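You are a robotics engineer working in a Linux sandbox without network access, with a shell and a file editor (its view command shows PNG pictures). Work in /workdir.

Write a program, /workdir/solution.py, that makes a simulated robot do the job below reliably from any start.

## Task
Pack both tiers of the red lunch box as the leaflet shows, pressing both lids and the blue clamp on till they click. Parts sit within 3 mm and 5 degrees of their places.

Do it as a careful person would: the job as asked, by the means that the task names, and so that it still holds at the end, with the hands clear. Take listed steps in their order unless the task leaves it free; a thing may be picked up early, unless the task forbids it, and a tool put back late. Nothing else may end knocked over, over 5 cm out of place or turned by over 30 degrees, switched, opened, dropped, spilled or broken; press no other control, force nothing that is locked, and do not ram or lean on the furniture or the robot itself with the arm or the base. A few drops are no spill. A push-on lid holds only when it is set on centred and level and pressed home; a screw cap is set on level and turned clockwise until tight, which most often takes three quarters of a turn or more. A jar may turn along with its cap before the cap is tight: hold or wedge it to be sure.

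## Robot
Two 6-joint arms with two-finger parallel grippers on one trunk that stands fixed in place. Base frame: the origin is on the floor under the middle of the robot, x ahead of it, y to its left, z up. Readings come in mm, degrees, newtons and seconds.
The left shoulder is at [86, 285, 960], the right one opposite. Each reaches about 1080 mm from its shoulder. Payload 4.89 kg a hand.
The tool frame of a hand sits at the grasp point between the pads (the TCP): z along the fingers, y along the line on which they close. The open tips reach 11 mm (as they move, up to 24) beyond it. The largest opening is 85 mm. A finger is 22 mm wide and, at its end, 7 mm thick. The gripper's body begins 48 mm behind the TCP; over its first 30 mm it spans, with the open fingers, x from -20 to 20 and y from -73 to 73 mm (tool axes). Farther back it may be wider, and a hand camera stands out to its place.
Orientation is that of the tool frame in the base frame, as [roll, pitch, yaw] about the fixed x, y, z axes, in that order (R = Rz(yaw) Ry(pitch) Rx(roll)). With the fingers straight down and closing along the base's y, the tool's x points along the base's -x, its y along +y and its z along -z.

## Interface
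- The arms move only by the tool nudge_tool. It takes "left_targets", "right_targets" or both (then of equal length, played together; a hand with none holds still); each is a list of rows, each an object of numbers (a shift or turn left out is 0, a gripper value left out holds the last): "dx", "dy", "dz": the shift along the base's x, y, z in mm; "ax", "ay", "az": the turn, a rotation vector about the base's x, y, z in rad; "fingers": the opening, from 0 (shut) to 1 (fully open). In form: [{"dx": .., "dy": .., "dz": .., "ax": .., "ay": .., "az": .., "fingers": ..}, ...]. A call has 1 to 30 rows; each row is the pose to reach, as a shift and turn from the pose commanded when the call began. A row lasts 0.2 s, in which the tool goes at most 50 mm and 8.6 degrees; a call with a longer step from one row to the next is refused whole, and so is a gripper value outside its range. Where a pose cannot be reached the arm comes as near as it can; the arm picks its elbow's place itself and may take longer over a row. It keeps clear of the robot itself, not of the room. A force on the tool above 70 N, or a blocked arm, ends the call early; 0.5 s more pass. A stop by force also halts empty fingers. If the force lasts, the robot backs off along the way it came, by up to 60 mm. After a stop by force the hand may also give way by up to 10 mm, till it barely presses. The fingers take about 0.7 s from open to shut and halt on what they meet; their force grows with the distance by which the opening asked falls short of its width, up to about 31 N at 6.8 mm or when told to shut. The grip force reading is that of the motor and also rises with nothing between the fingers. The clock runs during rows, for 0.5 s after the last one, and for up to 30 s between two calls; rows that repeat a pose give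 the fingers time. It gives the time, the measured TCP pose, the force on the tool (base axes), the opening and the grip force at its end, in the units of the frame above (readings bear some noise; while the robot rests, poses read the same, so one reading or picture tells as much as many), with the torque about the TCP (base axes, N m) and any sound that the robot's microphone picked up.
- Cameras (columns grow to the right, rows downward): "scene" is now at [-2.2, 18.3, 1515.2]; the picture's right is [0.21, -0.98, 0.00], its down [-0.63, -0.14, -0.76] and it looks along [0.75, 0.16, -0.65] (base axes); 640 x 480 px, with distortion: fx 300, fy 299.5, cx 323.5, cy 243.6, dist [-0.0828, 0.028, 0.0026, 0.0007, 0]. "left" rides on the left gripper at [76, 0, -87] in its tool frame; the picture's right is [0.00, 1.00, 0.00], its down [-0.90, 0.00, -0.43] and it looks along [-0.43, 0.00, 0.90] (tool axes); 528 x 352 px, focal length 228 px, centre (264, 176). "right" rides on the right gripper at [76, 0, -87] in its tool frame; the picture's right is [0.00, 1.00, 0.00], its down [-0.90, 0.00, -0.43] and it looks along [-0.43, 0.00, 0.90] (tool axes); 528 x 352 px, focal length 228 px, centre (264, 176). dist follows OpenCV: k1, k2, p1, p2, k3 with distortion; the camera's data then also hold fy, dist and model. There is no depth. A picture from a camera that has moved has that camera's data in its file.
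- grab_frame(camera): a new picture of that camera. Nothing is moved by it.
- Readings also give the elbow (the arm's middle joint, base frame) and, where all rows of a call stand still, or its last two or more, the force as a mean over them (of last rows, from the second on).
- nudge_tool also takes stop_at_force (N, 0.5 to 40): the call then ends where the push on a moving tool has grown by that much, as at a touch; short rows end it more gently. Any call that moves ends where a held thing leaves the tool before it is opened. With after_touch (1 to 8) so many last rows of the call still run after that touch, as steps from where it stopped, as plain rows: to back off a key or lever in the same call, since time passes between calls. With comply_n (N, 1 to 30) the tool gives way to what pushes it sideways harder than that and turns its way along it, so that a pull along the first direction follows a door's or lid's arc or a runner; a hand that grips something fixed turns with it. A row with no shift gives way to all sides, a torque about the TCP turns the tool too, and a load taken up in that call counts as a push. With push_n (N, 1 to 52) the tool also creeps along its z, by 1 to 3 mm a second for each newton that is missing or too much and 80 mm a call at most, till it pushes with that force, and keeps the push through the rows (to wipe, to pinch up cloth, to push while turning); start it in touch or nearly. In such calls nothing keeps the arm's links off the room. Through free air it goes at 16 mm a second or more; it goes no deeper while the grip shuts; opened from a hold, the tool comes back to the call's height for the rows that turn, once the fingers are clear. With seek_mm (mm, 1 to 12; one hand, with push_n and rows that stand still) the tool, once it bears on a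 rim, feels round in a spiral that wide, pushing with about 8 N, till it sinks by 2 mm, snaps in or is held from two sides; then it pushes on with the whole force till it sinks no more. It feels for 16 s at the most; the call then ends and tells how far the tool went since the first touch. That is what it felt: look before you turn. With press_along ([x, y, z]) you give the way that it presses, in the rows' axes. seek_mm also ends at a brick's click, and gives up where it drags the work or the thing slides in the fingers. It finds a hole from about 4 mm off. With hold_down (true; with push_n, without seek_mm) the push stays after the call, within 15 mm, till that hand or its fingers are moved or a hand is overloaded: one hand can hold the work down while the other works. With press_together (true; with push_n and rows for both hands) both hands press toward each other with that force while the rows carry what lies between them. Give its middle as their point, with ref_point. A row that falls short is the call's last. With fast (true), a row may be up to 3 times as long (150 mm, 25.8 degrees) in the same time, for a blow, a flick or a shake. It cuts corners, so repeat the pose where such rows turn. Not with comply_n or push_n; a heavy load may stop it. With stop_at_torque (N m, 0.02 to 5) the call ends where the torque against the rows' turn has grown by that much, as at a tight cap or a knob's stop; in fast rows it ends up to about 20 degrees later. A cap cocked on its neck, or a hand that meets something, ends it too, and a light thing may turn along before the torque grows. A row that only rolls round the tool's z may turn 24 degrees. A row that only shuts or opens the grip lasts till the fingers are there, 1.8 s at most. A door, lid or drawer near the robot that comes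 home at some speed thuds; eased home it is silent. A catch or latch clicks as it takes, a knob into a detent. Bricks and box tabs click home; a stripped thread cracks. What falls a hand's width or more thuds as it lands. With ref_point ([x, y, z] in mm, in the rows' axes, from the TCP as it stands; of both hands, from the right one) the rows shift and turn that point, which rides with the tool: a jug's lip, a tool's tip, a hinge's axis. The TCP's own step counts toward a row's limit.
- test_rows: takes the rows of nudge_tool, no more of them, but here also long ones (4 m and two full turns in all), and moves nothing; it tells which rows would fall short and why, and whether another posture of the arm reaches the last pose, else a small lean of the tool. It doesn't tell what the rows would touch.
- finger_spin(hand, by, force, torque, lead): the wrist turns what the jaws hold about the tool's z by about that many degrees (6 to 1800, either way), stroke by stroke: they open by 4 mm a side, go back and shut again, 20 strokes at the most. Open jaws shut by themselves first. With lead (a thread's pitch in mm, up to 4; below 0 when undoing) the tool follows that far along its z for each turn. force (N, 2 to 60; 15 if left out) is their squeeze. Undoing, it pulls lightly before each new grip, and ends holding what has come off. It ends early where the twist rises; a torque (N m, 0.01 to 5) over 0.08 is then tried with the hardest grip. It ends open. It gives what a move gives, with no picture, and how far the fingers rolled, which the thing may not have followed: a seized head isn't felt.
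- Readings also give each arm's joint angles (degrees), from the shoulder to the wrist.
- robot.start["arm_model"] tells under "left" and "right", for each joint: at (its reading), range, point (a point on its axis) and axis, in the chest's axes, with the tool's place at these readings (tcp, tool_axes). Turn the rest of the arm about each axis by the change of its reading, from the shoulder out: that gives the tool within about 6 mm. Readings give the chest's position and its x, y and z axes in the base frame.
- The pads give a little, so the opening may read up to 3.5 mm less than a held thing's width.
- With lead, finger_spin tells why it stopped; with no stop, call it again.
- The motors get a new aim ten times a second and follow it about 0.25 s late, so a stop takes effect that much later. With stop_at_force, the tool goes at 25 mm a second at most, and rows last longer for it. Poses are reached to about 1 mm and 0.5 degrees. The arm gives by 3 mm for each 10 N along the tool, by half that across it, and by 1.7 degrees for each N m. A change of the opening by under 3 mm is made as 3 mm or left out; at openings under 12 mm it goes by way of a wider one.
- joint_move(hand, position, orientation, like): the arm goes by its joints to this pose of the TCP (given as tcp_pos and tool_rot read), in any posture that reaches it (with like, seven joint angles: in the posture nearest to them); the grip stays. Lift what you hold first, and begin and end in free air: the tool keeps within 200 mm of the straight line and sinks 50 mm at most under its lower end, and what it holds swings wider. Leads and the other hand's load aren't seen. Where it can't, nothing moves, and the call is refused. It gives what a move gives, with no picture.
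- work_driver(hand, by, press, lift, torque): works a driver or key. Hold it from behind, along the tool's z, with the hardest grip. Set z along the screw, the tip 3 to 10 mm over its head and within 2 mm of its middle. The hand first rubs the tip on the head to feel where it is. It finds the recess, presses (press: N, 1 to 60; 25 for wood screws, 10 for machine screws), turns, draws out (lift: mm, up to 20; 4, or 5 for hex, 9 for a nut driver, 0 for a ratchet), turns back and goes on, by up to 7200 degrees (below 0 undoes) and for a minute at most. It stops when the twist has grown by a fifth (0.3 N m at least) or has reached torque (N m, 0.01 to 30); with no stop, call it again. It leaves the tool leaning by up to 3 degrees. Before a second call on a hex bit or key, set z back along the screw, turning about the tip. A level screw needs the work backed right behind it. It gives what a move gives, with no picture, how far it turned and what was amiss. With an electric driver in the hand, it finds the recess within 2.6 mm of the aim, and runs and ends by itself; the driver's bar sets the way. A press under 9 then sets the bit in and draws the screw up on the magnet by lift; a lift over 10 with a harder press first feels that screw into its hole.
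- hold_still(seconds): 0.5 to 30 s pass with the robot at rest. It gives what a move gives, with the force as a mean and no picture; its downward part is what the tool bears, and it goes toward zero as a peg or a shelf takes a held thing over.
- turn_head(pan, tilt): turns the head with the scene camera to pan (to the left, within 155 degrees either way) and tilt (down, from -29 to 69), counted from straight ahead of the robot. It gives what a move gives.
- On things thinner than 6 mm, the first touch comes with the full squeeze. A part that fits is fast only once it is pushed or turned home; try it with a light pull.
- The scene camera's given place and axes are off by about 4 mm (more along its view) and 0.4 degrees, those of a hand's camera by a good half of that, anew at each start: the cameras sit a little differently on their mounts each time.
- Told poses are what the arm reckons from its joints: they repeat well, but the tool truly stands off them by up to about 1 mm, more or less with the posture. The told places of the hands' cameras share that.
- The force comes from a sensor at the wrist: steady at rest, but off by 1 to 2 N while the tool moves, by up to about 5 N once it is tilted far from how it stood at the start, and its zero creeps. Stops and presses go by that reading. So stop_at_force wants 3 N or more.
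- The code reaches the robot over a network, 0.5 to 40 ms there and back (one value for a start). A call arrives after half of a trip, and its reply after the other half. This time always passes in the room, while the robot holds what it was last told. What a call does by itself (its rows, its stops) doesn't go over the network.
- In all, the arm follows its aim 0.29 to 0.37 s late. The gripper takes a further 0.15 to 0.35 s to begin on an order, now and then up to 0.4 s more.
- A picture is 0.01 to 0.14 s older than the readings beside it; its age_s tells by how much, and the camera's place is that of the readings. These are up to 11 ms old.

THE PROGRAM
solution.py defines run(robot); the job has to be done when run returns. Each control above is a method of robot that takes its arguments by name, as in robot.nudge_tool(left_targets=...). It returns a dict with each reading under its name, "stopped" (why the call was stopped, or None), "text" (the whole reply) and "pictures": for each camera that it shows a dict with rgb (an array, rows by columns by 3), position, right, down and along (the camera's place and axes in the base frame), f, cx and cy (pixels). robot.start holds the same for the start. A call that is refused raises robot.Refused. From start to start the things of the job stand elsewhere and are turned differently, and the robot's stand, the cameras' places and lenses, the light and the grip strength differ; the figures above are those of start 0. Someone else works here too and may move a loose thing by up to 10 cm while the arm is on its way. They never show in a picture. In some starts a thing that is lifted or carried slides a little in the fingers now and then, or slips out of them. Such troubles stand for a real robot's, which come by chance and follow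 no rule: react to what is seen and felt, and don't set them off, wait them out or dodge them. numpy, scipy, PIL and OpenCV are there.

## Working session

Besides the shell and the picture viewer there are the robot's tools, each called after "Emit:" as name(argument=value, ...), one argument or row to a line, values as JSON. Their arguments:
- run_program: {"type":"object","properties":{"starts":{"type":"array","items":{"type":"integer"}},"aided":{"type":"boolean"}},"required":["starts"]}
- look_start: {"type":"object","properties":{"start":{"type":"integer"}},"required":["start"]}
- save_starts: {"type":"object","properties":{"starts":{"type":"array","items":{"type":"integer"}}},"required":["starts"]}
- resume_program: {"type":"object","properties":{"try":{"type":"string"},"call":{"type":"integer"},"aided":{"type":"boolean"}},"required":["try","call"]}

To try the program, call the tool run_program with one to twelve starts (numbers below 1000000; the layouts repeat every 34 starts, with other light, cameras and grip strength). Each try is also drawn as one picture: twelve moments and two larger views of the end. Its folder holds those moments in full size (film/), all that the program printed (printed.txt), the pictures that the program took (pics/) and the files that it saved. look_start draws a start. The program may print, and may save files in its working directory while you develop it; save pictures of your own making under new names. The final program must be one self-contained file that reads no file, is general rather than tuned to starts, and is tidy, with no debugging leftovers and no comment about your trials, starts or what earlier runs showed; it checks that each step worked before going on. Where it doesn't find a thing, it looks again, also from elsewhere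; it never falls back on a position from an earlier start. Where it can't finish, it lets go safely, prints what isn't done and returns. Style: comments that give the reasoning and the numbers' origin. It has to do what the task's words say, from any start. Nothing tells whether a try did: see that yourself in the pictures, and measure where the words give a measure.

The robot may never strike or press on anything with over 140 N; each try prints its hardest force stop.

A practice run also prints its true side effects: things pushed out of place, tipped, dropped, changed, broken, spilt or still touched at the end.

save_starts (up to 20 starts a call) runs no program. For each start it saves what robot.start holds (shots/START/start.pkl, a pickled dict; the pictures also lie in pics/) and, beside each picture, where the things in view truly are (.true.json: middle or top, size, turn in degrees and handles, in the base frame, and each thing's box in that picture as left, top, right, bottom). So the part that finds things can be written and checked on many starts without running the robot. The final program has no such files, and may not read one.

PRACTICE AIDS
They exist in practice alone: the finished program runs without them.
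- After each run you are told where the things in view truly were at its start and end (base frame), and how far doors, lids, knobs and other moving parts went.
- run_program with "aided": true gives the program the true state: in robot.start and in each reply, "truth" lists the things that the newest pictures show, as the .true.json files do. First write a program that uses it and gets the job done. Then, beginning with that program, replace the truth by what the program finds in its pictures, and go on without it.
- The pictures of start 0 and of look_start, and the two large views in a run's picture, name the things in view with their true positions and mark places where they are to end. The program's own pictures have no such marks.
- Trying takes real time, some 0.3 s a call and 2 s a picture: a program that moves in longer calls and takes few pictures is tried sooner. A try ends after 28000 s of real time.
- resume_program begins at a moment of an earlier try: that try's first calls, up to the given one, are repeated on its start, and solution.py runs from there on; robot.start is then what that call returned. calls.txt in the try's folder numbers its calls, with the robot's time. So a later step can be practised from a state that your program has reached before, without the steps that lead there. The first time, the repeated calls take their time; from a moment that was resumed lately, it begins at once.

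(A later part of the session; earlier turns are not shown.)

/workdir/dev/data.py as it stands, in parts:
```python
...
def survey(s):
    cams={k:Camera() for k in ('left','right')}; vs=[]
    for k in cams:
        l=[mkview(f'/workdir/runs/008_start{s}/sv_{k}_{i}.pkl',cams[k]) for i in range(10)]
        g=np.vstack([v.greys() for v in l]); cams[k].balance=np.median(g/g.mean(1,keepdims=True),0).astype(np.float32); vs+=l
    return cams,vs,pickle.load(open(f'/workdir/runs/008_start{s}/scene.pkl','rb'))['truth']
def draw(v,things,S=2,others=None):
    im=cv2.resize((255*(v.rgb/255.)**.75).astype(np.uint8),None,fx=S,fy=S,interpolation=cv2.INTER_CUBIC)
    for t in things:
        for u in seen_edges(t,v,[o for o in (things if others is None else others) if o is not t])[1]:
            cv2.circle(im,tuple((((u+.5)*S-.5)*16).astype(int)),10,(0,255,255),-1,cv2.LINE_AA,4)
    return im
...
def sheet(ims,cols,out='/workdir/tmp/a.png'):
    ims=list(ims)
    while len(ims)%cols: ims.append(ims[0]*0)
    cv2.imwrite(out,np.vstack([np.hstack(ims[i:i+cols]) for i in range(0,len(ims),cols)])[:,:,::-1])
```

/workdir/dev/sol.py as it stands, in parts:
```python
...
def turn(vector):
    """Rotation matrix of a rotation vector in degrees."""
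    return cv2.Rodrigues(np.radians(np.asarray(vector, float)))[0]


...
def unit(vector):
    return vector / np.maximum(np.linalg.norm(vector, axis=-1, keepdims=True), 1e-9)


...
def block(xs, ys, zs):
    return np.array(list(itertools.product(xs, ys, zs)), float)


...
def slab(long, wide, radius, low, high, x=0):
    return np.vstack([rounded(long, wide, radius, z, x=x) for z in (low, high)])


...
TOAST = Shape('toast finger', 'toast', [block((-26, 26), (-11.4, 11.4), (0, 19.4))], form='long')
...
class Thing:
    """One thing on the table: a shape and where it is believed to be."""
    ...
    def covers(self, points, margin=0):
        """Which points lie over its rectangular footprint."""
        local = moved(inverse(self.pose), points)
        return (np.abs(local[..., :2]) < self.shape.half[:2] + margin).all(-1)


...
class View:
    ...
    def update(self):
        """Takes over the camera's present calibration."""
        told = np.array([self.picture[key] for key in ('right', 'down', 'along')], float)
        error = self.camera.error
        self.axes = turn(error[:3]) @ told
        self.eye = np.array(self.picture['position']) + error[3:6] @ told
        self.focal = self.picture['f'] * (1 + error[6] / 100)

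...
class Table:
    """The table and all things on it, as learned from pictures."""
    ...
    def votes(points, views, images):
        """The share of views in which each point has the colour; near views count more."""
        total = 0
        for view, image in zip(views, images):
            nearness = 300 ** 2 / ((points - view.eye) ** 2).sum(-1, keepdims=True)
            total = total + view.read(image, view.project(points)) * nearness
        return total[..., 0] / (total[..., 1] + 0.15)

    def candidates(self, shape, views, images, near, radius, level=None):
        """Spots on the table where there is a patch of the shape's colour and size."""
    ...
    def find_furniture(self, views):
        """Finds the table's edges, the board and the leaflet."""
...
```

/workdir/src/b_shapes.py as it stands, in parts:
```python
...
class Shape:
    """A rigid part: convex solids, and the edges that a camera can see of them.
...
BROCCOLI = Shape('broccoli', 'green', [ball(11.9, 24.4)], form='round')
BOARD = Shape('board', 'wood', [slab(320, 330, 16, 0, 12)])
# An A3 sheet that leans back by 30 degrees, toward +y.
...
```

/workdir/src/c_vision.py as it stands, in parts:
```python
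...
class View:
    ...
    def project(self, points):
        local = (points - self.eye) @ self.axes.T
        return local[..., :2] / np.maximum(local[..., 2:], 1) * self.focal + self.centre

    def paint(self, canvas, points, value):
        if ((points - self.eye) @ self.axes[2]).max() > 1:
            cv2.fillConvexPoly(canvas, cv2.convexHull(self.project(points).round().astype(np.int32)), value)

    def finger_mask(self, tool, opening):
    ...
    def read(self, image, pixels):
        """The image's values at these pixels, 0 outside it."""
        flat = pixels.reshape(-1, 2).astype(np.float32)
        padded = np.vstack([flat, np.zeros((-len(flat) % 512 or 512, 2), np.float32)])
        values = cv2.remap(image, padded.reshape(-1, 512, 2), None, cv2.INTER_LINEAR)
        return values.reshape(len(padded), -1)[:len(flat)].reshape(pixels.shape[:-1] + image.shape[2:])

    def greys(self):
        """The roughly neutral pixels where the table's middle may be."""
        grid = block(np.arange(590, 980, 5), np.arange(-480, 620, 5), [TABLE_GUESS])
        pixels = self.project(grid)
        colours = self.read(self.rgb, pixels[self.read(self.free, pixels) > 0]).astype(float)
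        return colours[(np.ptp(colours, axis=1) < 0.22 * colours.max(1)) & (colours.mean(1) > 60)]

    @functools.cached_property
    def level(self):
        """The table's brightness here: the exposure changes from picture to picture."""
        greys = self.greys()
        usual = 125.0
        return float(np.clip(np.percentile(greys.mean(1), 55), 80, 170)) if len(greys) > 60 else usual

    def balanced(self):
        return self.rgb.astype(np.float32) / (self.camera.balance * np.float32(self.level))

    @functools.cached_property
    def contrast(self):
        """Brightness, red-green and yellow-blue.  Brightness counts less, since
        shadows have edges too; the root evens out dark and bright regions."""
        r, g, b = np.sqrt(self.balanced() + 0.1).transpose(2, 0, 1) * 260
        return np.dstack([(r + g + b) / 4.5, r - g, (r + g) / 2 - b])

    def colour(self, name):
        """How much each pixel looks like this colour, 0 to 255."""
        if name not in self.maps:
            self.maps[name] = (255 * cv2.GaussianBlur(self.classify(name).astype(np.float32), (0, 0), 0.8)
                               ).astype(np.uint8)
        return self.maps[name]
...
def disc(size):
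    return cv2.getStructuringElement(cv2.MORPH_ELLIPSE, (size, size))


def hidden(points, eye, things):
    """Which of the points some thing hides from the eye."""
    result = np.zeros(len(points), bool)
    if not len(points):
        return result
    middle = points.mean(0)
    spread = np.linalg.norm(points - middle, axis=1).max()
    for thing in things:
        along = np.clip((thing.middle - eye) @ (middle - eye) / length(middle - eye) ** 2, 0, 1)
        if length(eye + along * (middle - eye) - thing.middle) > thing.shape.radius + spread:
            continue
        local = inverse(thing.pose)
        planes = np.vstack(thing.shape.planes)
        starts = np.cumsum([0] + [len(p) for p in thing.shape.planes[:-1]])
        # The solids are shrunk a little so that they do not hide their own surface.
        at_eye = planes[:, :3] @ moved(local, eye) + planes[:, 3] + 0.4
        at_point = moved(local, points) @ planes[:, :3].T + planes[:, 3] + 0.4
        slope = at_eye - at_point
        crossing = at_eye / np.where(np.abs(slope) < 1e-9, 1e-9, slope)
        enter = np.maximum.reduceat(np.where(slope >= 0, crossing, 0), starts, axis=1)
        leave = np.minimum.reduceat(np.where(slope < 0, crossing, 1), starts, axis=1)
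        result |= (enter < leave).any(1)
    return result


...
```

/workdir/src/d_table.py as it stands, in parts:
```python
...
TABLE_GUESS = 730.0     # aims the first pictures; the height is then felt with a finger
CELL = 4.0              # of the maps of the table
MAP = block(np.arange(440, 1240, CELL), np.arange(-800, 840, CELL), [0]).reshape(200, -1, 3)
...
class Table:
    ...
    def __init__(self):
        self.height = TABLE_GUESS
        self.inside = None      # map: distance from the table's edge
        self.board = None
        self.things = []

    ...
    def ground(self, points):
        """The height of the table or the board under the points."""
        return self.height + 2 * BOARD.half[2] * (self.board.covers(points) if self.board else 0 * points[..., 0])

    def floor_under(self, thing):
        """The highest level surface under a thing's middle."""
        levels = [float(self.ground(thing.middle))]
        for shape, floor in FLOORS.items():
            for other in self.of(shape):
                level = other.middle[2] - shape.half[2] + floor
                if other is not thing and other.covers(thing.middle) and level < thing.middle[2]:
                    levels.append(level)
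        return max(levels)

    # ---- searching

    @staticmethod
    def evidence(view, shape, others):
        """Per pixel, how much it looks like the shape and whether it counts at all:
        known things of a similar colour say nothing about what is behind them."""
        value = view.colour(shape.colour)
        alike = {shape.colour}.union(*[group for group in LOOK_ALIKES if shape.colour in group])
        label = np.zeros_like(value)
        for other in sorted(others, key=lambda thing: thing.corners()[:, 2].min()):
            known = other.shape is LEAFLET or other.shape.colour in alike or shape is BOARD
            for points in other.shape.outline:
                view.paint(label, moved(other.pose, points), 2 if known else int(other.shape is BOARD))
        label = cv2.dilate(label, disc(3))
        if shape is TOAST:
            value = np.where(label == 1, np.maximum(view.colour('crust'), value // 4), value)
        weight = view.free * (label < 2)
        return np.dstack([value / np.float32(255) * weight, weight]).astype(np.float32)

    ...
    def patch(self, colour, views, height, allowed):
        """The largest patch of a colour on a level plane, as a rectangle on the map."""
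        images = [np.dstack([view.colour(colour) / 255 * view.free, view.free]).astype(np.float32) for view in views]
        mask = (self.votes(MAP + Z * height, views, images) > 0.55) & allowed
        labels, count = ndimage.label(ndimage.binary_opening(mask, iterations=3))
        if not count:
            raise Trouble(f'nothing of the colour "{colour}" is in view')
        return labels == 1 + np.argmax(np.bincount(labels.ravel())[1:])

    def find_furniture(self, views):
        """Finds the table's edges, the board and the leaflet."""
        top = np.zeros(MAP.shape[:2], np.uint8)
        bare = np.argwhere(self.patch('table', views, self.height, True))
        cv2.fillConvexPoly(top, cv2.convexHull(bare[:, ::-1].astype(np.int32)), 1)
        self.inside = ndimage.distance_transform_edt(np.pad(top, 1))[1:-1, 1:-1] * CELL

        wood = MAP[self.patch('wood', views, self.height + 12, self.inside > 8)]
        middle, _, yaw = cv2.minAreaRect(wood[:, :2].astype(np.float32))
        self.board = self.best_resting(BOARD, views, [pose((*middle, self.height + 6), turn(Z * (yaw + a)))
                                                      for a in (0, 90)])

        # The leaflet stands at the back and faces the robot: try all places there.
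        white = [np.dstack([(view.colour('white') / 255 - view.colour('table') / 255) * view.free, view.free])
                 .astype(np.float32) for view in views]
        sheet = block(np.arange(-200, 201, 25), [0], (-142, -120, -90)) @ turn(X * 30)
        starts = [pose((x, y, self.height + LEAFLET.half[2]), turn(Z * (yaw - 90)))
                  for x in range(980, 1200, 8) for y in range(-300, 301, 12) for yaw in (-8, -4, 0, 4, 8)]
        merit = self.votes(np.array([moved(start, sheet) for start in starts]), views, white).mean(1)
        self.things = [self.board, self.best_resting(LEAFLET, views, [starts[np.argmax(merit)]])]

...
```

```bash
cd /workdir && python - <<'E'
import re
def sub(f,a,b):
    s=open(f).read(); assert s.count(a)==1,(f,a,s.count(a)); open(f,'w').write(s.replace(a,b))
sub('src/b_shapes.py',"BOARD = Shape('board', 'wood', [slab(320, 330, 16, 0, 12)])",
"BOARD = Shape('board', 'wood', [slab(320, 310, 15, 0, 12)], outline=[slab(320, 310, 15, 11.8, 12)])")
sub('src/c_vision.py',"    middle = points.mean(0)\n    spread","    points = points + 3 * unit(eye - points)     # what a thing rests on does not hide it\n    middle = points.mean(0)\n    spread")
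sub('src/d_table.py',"""        sheet = block(np.arange(-200, 201, 25), [0], (-142, -120, -90)) @ turn(X * 30)
""","""        sheet = block(np.linspace(-200, 200, 17), [0], (-143, -135, -156, -164)) @ turn(X * 30)
        signs = np.tile((1, 1, -1, -1), 17)     # white above its lower edge, table below
""")
sub('src/d_table.py',"views, white).mean(1)","views, white) @ signs")
sub('src/d_table.py',"""    @staticmethod
    def evidence(view, shape, others):""","""    def evidence(self, view, shape, others):""")
sub('src/d_table.py',"""        label = np.zeros_like(value)
""","""        label = np.full_like(value, 2)
        view.paint(label, self.edge, 0)
""")
sub('src/d_table.py',"""        self.inside = None      # map: distance from the table's edge
""","""        self.edge = None        # points along the table's edge
        self.inside = None      # map: distance from that edge
""")
sub('src/d_table.py',"""        self.inside = ndimage.distance_transform_edt(np.pad(top, 1))[1:-1, 1:-1] * CELL
""","""        self.inside = ndimage.distance_transform_edt(np.pad(top, 1))[1:-1, 1:-1] * CELL
        self.edge = MAP[self.inside == CELL] + Z * self.height
""")
sub('src/c_vision.py',"""        if ((points - self.eye) @ self.axes[2]).max() > 1:
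            cv2.fillConvexPoly(canvas, cv2.convexHull(self.project(points).round().astype(np.int32)), value)""",
"""        if ((points - self.eye) @ self.axes[2]).max() > 1:
            pixels = np.clip(self.project(points), -3e4, 3e4).round().astype(np.int32)
            cv2.fillConvexPoly(canvas, cv2.convexHull(pixels), value)""")
E
cd dev && python t2.py 38 39 40
```

```text
38 t 2 13 1 missing ['rice roll'] leaf [1082.  111.  859.] -92 [[0.2, 0.0, -0.3, 1.7, 0.9, -1.9, 0.5], [0.1, 0.3, -0.2, -0.6, 0.7, 0.9, 0.4]]
  scores boa30 lea44 lun45 red41 upp34 whi35 cla33 div44 sal52 ste58 ome61 ome40 toa44 toa43 ric42 ric37 tom43 tom41 sau55 sau53 bro49 bro45
   ['rice roll d[-5.4 -2.8 11. ] yaw29 tilt90/0 s0.37', 'rice roll d[-15.4 346.2  11. ] yaw-32 tilt90/0 s0.37', 'toast finger d[-3.9 -2.9  8. ] yaw-39 tilt90/17 s0.43', 'toast finger d[-0.1  0.6  3.5] yaw-8 tilt89/19 s0.44', 'omelette slice d[0.6 1.4 8.1] yaw-22 tilt90/0 s0.40', 'tomato d[  54.3 -365.2   11.8] yaw0 tilt0/0 s0.41']
39 t 2 14 1 missing ['toast finger', 'rice roll', 'rice roll'] leaf [1092.   64.  859.] -91 [[0.0, -0.1, 0.3, -0.6, 0.8, -0.3, 0.7], [-0.3, -0.1, 0.1, -0.3, 6.2, -10.9, 0.1]]
  scores boa60 lea46 lun37 red34 upp46 whi46 cla33 div35 sal47 ste56 ome70 ome59 toa69 ric63 tom51 tom39 sau84 sau79 bro73 bro56
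   ['divider d[ 2.5 -3.6  0. ] yaw-6 tilt0/0 s0.35', 'rice roll d[ 278.1 -417.5   15.2] yaw-42 tilt27/0 s0.63', 'rice roll d[-0.9  0.5 14.2] yaw0 tilt27/90 s0.63', 'rice roll d[241.1 -20.5   3.2] yaw-64 tilt27/0 s0.63', 'toast finger d[  91.5 -371.1    7.6] yaw-41 tilt86/10 s0.69', 'toast finger d[-0.5 -0.1 12.6] yaw0 tilt86/0 s0.69', 'salad cup d[1.2 1.  8.1] yaw0 tilt44/32 s0.47', 'stew cup d[-1.9 -0.4 19.3] yaw0 tilt67/0 s0.56', 'omelette slice d[-0.7  0.  13.9] yaw1 tilt1/0 s0.59', 'omelette slice d[-1.   0.2 13.4] yaw-0 tilt4/0 s0.70', 'sausage d[-0.6  0.4 13.4] yaw0 tilt7/0 s0.84', 'tomato d[-9.1  0.4 -0.2] yaw0 tilt0/0 s0.39', 'tomato d[-4.1 -0.2 -0.2] yaw0 tilt0/0 s0.51']
40 t 1 11 1 missing ['white lid', 'rice roll', 'rice roll'] leaf [1093. -124.  859.] -87 [[-0.1, 0.1, -0.2, 1.1, 3.8, -11.0, -0.1], [0.2, 0.1, -0.1, 2.7, 6.3, -7.6, 0.1]]
  scores boa36 lea51 lun43 red48 upp33 cla39 div41 sal47 ste47 ome65 ome41 toa56 toa34 ric60 tom62 tom51 sau79 sau71 bro59 bro47
   ['lunch box d[4.2 1.7 0. ] yaw0 tilt0/0 s0.43', 'divider d[ 1.1  0.2 10.8] yaw1 tilt1/0 s0.41', 'upper tier d[ 1.2 -0.6  9. ] yaw0 tilt3/0 s0.33', 'rice roll d[-18.4 -83.   19.4] yaw9 tilt32/0 s0.60', 'rice roll d[168.6 249.    7.4] yaw42 tilt32/0 s0.60', 'rice roll d[-0.4 -1.  12.4] yaw-10 tilt32/30 s0.60', 'toast finger d[-0.8 -1.4 11.1] yaw0 tilt80/0 s0.56', 'toast finger d[ 31.2 365.6  10.1] yaw87 tilt80/90 s0.56', 'salad cup d[-0.6 -1.6 13.1] yaw0 tilt74/0 s0.47', 'omelette slice d[-0.9 -1.5 13.1] yaw-0 tilt5/0 s0.65', 'omelette slice d[ 1.1 -0.2  8.2] yaw-45 tilt90/0 s0.41', 'sausage d[-1.  -1.5 12.7] yaw-0 tilt6/0 s0.79', 'sausage d[-0.3 -1.  11.4] yaw8 tilt12/72 s0.71', 'tomato d[-0.  -1.3 11.6] yaw0 tilt24/0 s0.51', 'tomato d[-1.9 -0.9 14.6] yaw0 tilt33/0 s0.62']
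```

View /workdir/tmp/a.png

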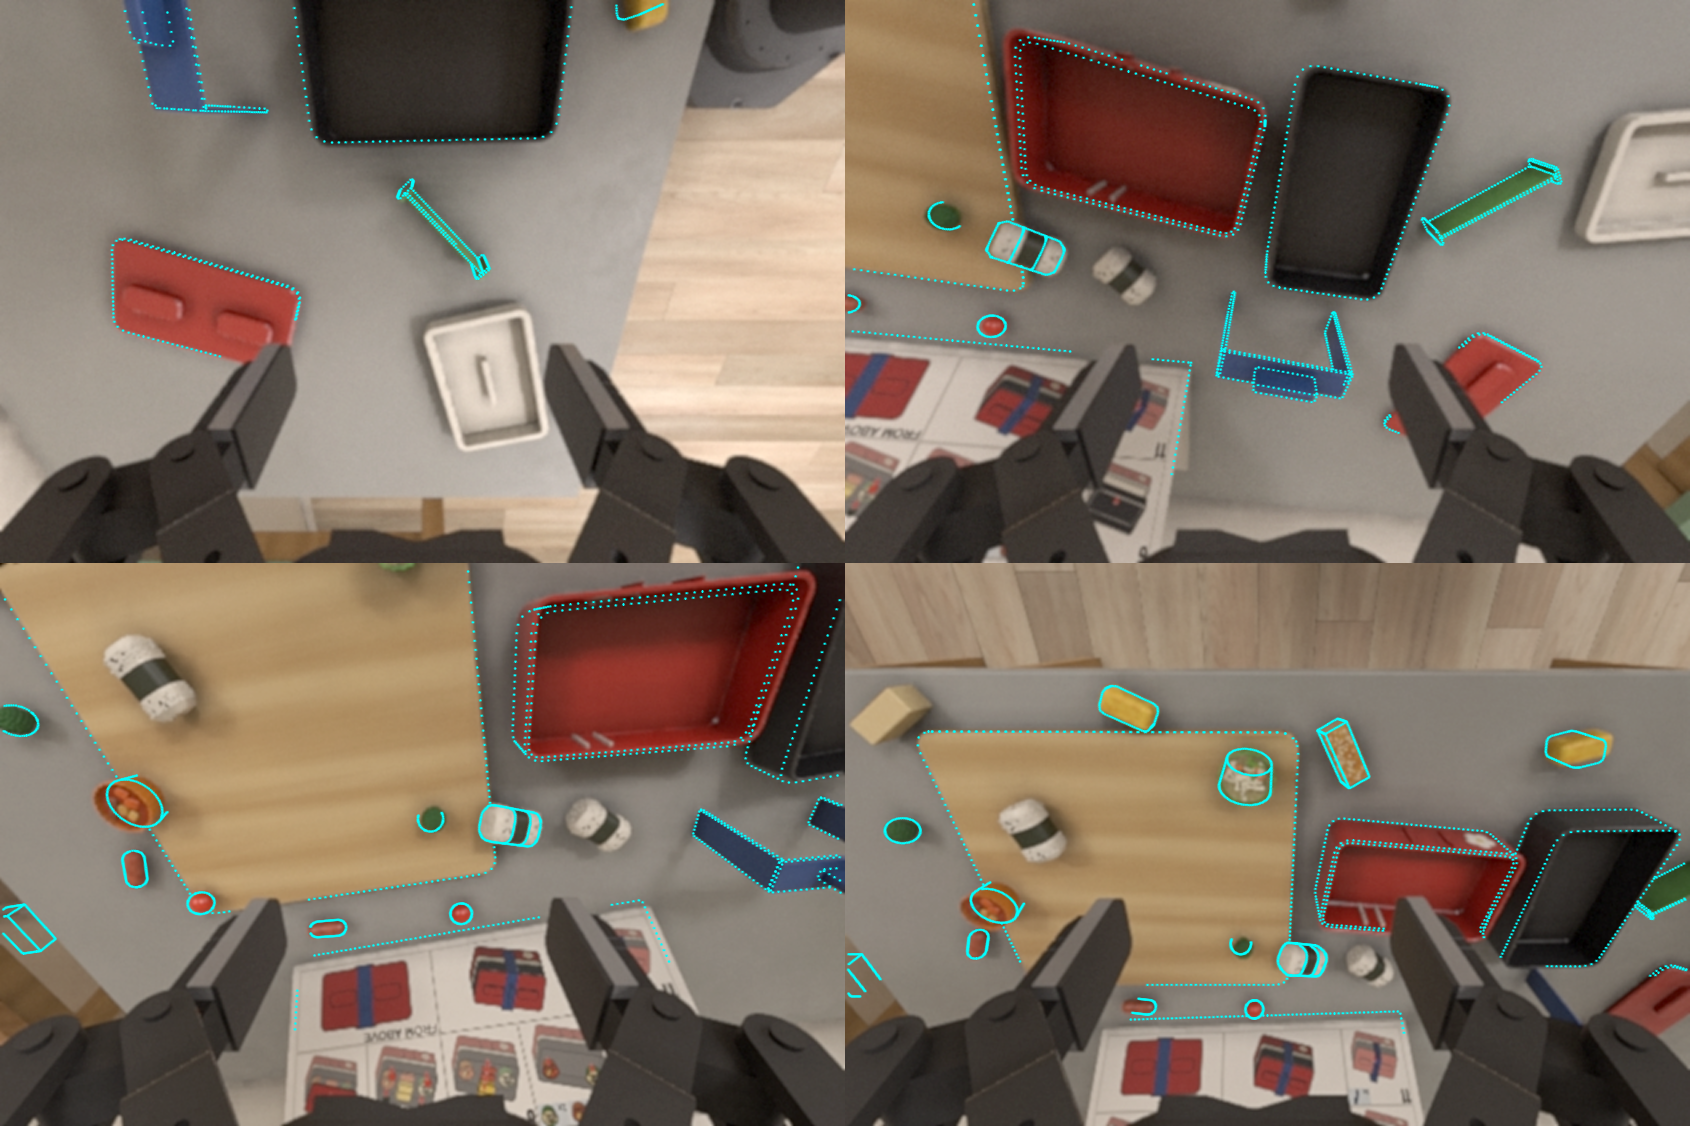

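```bash
cd /workdir && cat > dev/ed.py <<'E'
def sub(f,a,b):
    f='/workdir/src/'+f if '/' not in f else f
    s=open(f).read(); assert s.count(a)==1,(f,a,s.count(a)); open(f,'w').write(s.replace(a,b))
E
cd dev && python - <<'E'
from ed import sub
sub('d_table.py',"        levels = [float(self.ground(thing.middle))]\n","        levels = [self.height if thing is self.board else float(self.ground(thing.middle))]\n")
E
(python t2.py 38 39 40 > ../tmp/o1.txt &  python t2.py 35 36 37 > ../tmp/o2.txt; wait); cat ../tmp/o1.txt ../tmp/o2.txt
```

```text
38 t 1 10 1 missing ['clamp', 'rice roll'] leaf [1082.  111.  859.] -92 [[-0.2, -0.1, -0.2, -1.1, 1.0, -4.5, 0.1], [0.0, 0.1, -0.1, -2.3, 1.4, 2.6, 0.2]]
  scores boa30 lea44 lun38 red36 upp38 whi35 div31 sal69 ste77 ome79 ome37 toa62 toa57 ric67 ric35 tom65 tom43 sau64 sau40 bro61 bro51
   ['upper tier d[ 3.1 -2.4  0. ] yaw0 tilt0/0 s0.38', 'rice roll d[-7.7 -2.2 11. ] yaw59 tilt90/0 s0.35', 'rice roll d[-17.7 346.8  11. ] yaw-2 tilt90/0 s0.35', 'toast finger d[0.9 0.2 0.8] yaw-2 tilt77/17 s0.62', 'omelette slice d[-1.5 -1.3 10.3] yaw4 tilt90/0 s0.37', 'sausage d[ 1.2 -4.6 -0.2] yaw1 tilt0/0 s0.40']
39 t 1 8 1 missing ['toast finger', 'rice roll'] leaf [1092.   64.  859.] -91 [[-0.2, 0.2, 0.0, 3.2, 4.6, 4.7, 0.1], [-0.2, -0.1, 0.1, -0.4, 0.5, 0.2, 0.2]]
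  scores boa60 lea46 lun69 red73 upp66 whi77 cla58 div65 sal73 ste72 ome79 ome78 toa80 ric83 ric48 tom68 tom68 sau86 sau84 bro83 bro72
   ['rice roll d[  37.  -396.6   13.1] yaw22 tilt0/0 s0.83', 'rice roll d[-10.   -7.7  13.9] yaw51 tilt67/90 s0.48', 'toast finger d[  92.  -370.4   -5.3] yaw-41 tilt0/10 s0.80']
40 t 2 14 1 missing ['rice roll'] leaf [1093. -124.  859.] -87 [[-0.1, 0.2, -0.2, 1.3, -1.6, -3.9, 0.0], [0.2, 0.1, -0.2, 2.8, 1.2, 1.9, 0.4]]
  scores boa36 lea51 lun51 red58 upp45 whi35 cla42 div49 sal70 ste64 ome56 ome54 toa66 toa34 ric65 ric55 tom63 tom56 sau82 sau73 bro60 bro54
   ['rice roll d[169.1 249.6  -4.4] yaw43 tilt30/0 s0.65', 'toast finger d[ 31.4 366.1  -0.7] yaw87 tilt1/90 s0.66', 'tomato d[-1.5 -0.7  3.3] yaw0 tilt34/0 s0.63']
35 t 1 8 1 missing ['toast finger', 'rice roll', 'rice roll', 'rice roll'] leaf [1106.  -28.  859.] -91 [[0.1, -0.0, 0.1, 0.3, -1.4, -2.8, -0.0], [0.0, 0.3, 0.2, -0.1, -1.2, -3.9, -0.0]]
  scores boa55 lea51 lun68 red74 upp70 whi49 cla56 div43 sal63 ste67 ome80 ome75 toa78 tom68 tom62 sau82 sau68 bro73 bro72
   ['divider d[  5.4 -16.5   0. ] yaw-0 tilt0/0 s0.43', 'rice roll NONE', 'rice roll NONE', 'rice roll NONE', 'toast finger d[80.2 -8.4  0.2] yaw40 tilt1/0 s0.78']
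36 t 1 9 1 missing ['toast finger', 'rice roll', 'rice roll'] leaf [1133.   94.  859.] -89 [[-0.1, -0.2, 0.2, 1.4, -1.0, -0.8, -0.3], [0.1, 0.3, -0.0, 0.5, -0.7, 2.1, 0.2]]
  scores boa53 lea46 lun62 red76 upp56 whi50 cla52 div58 sal57 ste69 ome53 ome49 toa60 ric58 tom52 tom49 sau63 sau49 bro50 bro50
   ['rice roll d[123.3 159.2 -12.2] yaw36 tilt0/0 s0.58', 'rice roll d[ 2.203e+02  4.752e+02 -2.000e-01] yaw-57 tilt0/0 s0.58', 'toast finger d[ 147.7 -175.7  -10.8] yaw58 tilt3/0 s0.60', 'omelette slice d[0.4 0.7 1.5] yaw-3 tilt13/0 s0.49']
37 t 1 13 1 missing ['rice roll'] leaf [1121.  -91.  859.] -92 [[-0.2, 0.0, 0.1, 0.2, -1.6, -0.8, -0.1], [-0.4, 0.1, -0.0, 2.6, -0.2, 6.2, 0.0]]
  scores boa46 lea36 lun55 red71 upp58 whi65 cla53 div58 sal70 ste69 ome80 ome72 toa36 toa34 ric74 ric71 tom62 tom62 sau80 sau80 bro68 bro60
   ['rice roll d[-1.5  0.1  0.9] yaw-1 tilt90/0 s0.74', 'rice roll d[313.5 184.1   0.9] yaw-80 tilt90/0 s0.74', 'rice roll d[-1.3 -0.2  0.9] yaw0 tilt90/0 s0.71', 'toast finger d[ 228.7 -260.9  -10.6] yaw87 tilt90/0 s0.34', 'toast finger d[ 263.7 -528.9    1.4] yaw-70 tilt90/0 s0.34']
```

```bash
cd /workdir/dev && cat > t4.py <<'E'
from data import *
import sol
def load(s):
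    cams,vs,T=survey(s); W=Table(); W.find_furniture(vs)
    th,er,_=pickle.load(open(f'/workdir/tmp/w{s}.pkl','rb'))
    SH={v.name:v for v in vars(sol).values() if isinstance(v,Shape)}
    W.things=[Thing(SH[n],p) for n,p in th]; W.board=W.things[0]
    for c,e in zip(cams.values(),er): c.error=e
    for v in vs: v.update()
    return cams,vs,T,W
if __name__=='__main__':
  ims=[]
  for s in map(int,sys.argv[2:]):
    cams,vs,T,W=load(s); sh=getattr(sol,sys.argv[1]); others=[t for t in W.things if t.shape is not sh]
    E=[W.evidence(v,sh,others) for v in vs]
    for i in (14,):
        ims+=[draw(vs[i],W.things,1),np.dstack([E[i][...,0]*255,E[i][...,0]*255,E[i][...,1]*120]).astype(np.uint8)]
    P=MAP+Z*(730+sh.half[2]*1.2); P[...,2]+=12*W.board.covers(P); v=W.votes(P,vs,E)*(W.inside>0)
    im=cv2.resize((v[20:160]*255).astype(np.uint8)[::-1,::-1],(528,180)); im=np.vstack([im,np.zeros((172,528),np.uint8)])
    ims.append(np.dstack([im]*3))
    print(s,W.candidates(sh,vs,E,np.zeros(3),1e4)[:6,:2].tolist())
  sheet(ims,3)
E
python t4.py ROLL 35 38 40
```

```text
35 [[596.0, 520.0], [668.0, 732.0], [592.0, 656.0], [944.0, 664.0], [1144.0, -564.0], [840.0, -224.0]]
38 [[736.0, 600.0], [700.0, 520.0], [592.0, 476.0], [948.0, -256.0], [588.0, -40.0], [608.0, -384.0]]
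40 [[600.0, 616.0], [868.0, -72.0], [888.0, 16.0], [1148.0, -632.0], [708.0, -316.0], [584.0, 500.0]]
```

View /workdir/tmp/a.png

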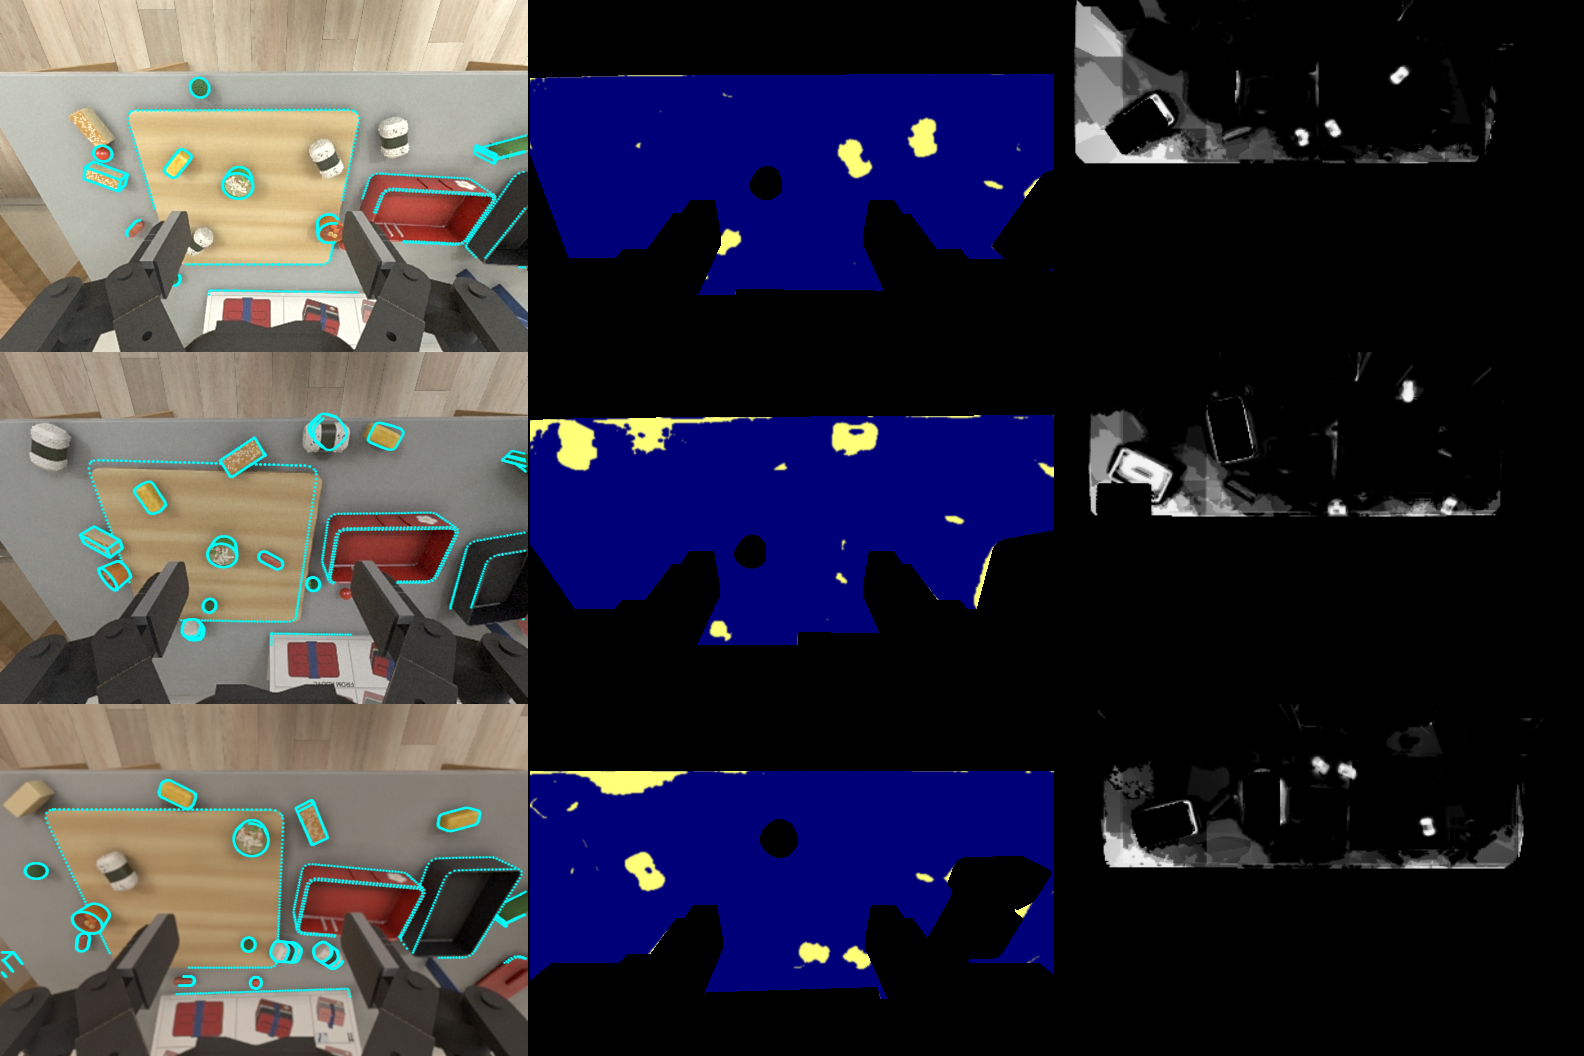

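```bash
cd /workdir/dev && python - <<'E'
from ed import sub
sub('c_vision.py','''    def greys(self):
        """The roughly neutral pixels where the table's middle may be."""
        grid = block(np.arange(590, 980, 5), np.arange(-480, 620, 5), [TABLE_GUESS])
        pixels = self.project(grid)
        colours = self.read(self.rgb, pixels[self.read(self.free, pixels) > 0]).astype(float)
        return colours[(np.ptp(colours, axis=1) < 0.22 * colours.max(1)) & (colours.mean(1) > 60)]

    @functools.cached_property
    def level(self):
        """The table's brightness here: the exposure changes from picture to picture."""
        greys = self.greys()
        usual = 125.0
        return float(np.clip(np.percentile(greys.mean(1), 55), 80, 170)) if len(greys) > 60 else usual

    def balanced(self):
        return self.rgb.astype(np.float32) / (self.camera.balance * np.float32(self.level))
''','''    def greys(self):
        """Places and colours of the roughly neutral pixels where the table may be."""
        pixels = self.project(block(np.arange(580, 1000, 5), np.arange(-560, 680, 5), [TABLE_GUESS]))
        pixels = pixels[self.read(self.free, pixels) > 0]
        colours = self.read(self.rgb, pixels).astype(float)
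        grey = (np.ptp(colours, axis=1) < 0.22 * colours.max(1)) & (colours.mean(1) > 60)
        return pixels[grey], colours[grey]

    @functools.cached_property
    def level(self):
        """The table's brightness, as a smooth function over the picture: the exposure
        changes from picture to picture, and the lamps light the table unevenly."""
        def terms(pixels):
            u, v = np.moveaxis((pixels - self.centre) / self.centre, -1, 0)
            return np.stack([np.ones_like(u), u, v, u * u, u * v, v * v], -1)

        pixels, colours = self.greys()
        usual = 125.0
        known, brightness = terms(pixels), np.log(colours.mean(1) / usual)
        model = np.r_[np.median(np.r_[brightness, np.zeros(40)]), np.zeros(5)]
        for scale in (0.2, 0.1, 0.1, 0.07):
            weighted = known.T / (1 + ((brightness - known @ model) / scale) ** 2) ** 2
            model = np.linalg.solve(weighted @ known + 12 * np.eye(6), weighted @ brightness)
        everywhere = terms(np.indices(self.size).T) @ model
        return usual * np.exp(np.clip(everywhere, -0.45, 0.4)).astype(np.float32)[..., None]

    def balanced(self):
        return self.rgb / (self.camera.balance * self.level)
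''')
sub('d_table.py','''        if shape is TOAST:
            votes = np.maximum(votes - 0.25 * self.board.covers(MAP, 12), 0)
        votes = ndimage.gaussian_filter(votes, 0.5 * np.sqrt(shape.half[0] * shape.half[1]) / CELL)
''','''        size = np.sqrt(shape.half[0] * shape.half[1]) / CELL
        inner, outer = (ndimage.gaussian_filter(votes, k * size) / (ndimage.gaussian_filter(1.0 * allowed, k * size) + 0.01)
                        for k in (0.5, 1.3))
        votes = inner - outer
''')
sub('d_table.py',"        labels, count = ndimage.label(ndimage.binary_opening(mask, iterations=3))","        labels, count = ndimage.label(ndimage.binary_opening(ndimage.binary_fill_holes(mask), disc(15)))")
sub('../dev/data.py'.replace('..','/workdir'),"v.greys() for","v.greys()[1] for")
E
python t4.py ROLL 35 38 40; cp ../tmp/a.png ../tmp/b.png; python t4.py TOAST 35 36 37
```

```text
35 [[836.0, -220.0], [660.0, 72.0], [672.0, -28.0], [744.0, 508.0], [1144.0, 168.0], [1132.0, -560.0]]
38 [[944.0, -256.0], [608.0, -384.0], [592.0, -36.0], [748.0, 592.0], [712.0, 520.0], [676.0, 524.0]]
40 [[864.0, -76.0], [896.0, 24.0], [708.0, -316.0], [684.0, -324.0], [1072.0, 72.0], [1184.0, 704.0]]
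35 [[716.0, -372.0], [724.0, -356.0], [636.0, -356.0], [748.0, -516.0], [700.0, -516.0], [824.0, -516.0]]
36 [[768.0, -304.0], [620.0, -120.0], [800.0, -472.0], [768.0, 64.0], [852.0, -468.0], [860.0, 64.0]]
37 [[592.0, -116.0], [616.0, -392.0], [868.0, 672.0], [856.0, -268.0], [864.0, -660.0], [732.0, -656.0]]
```

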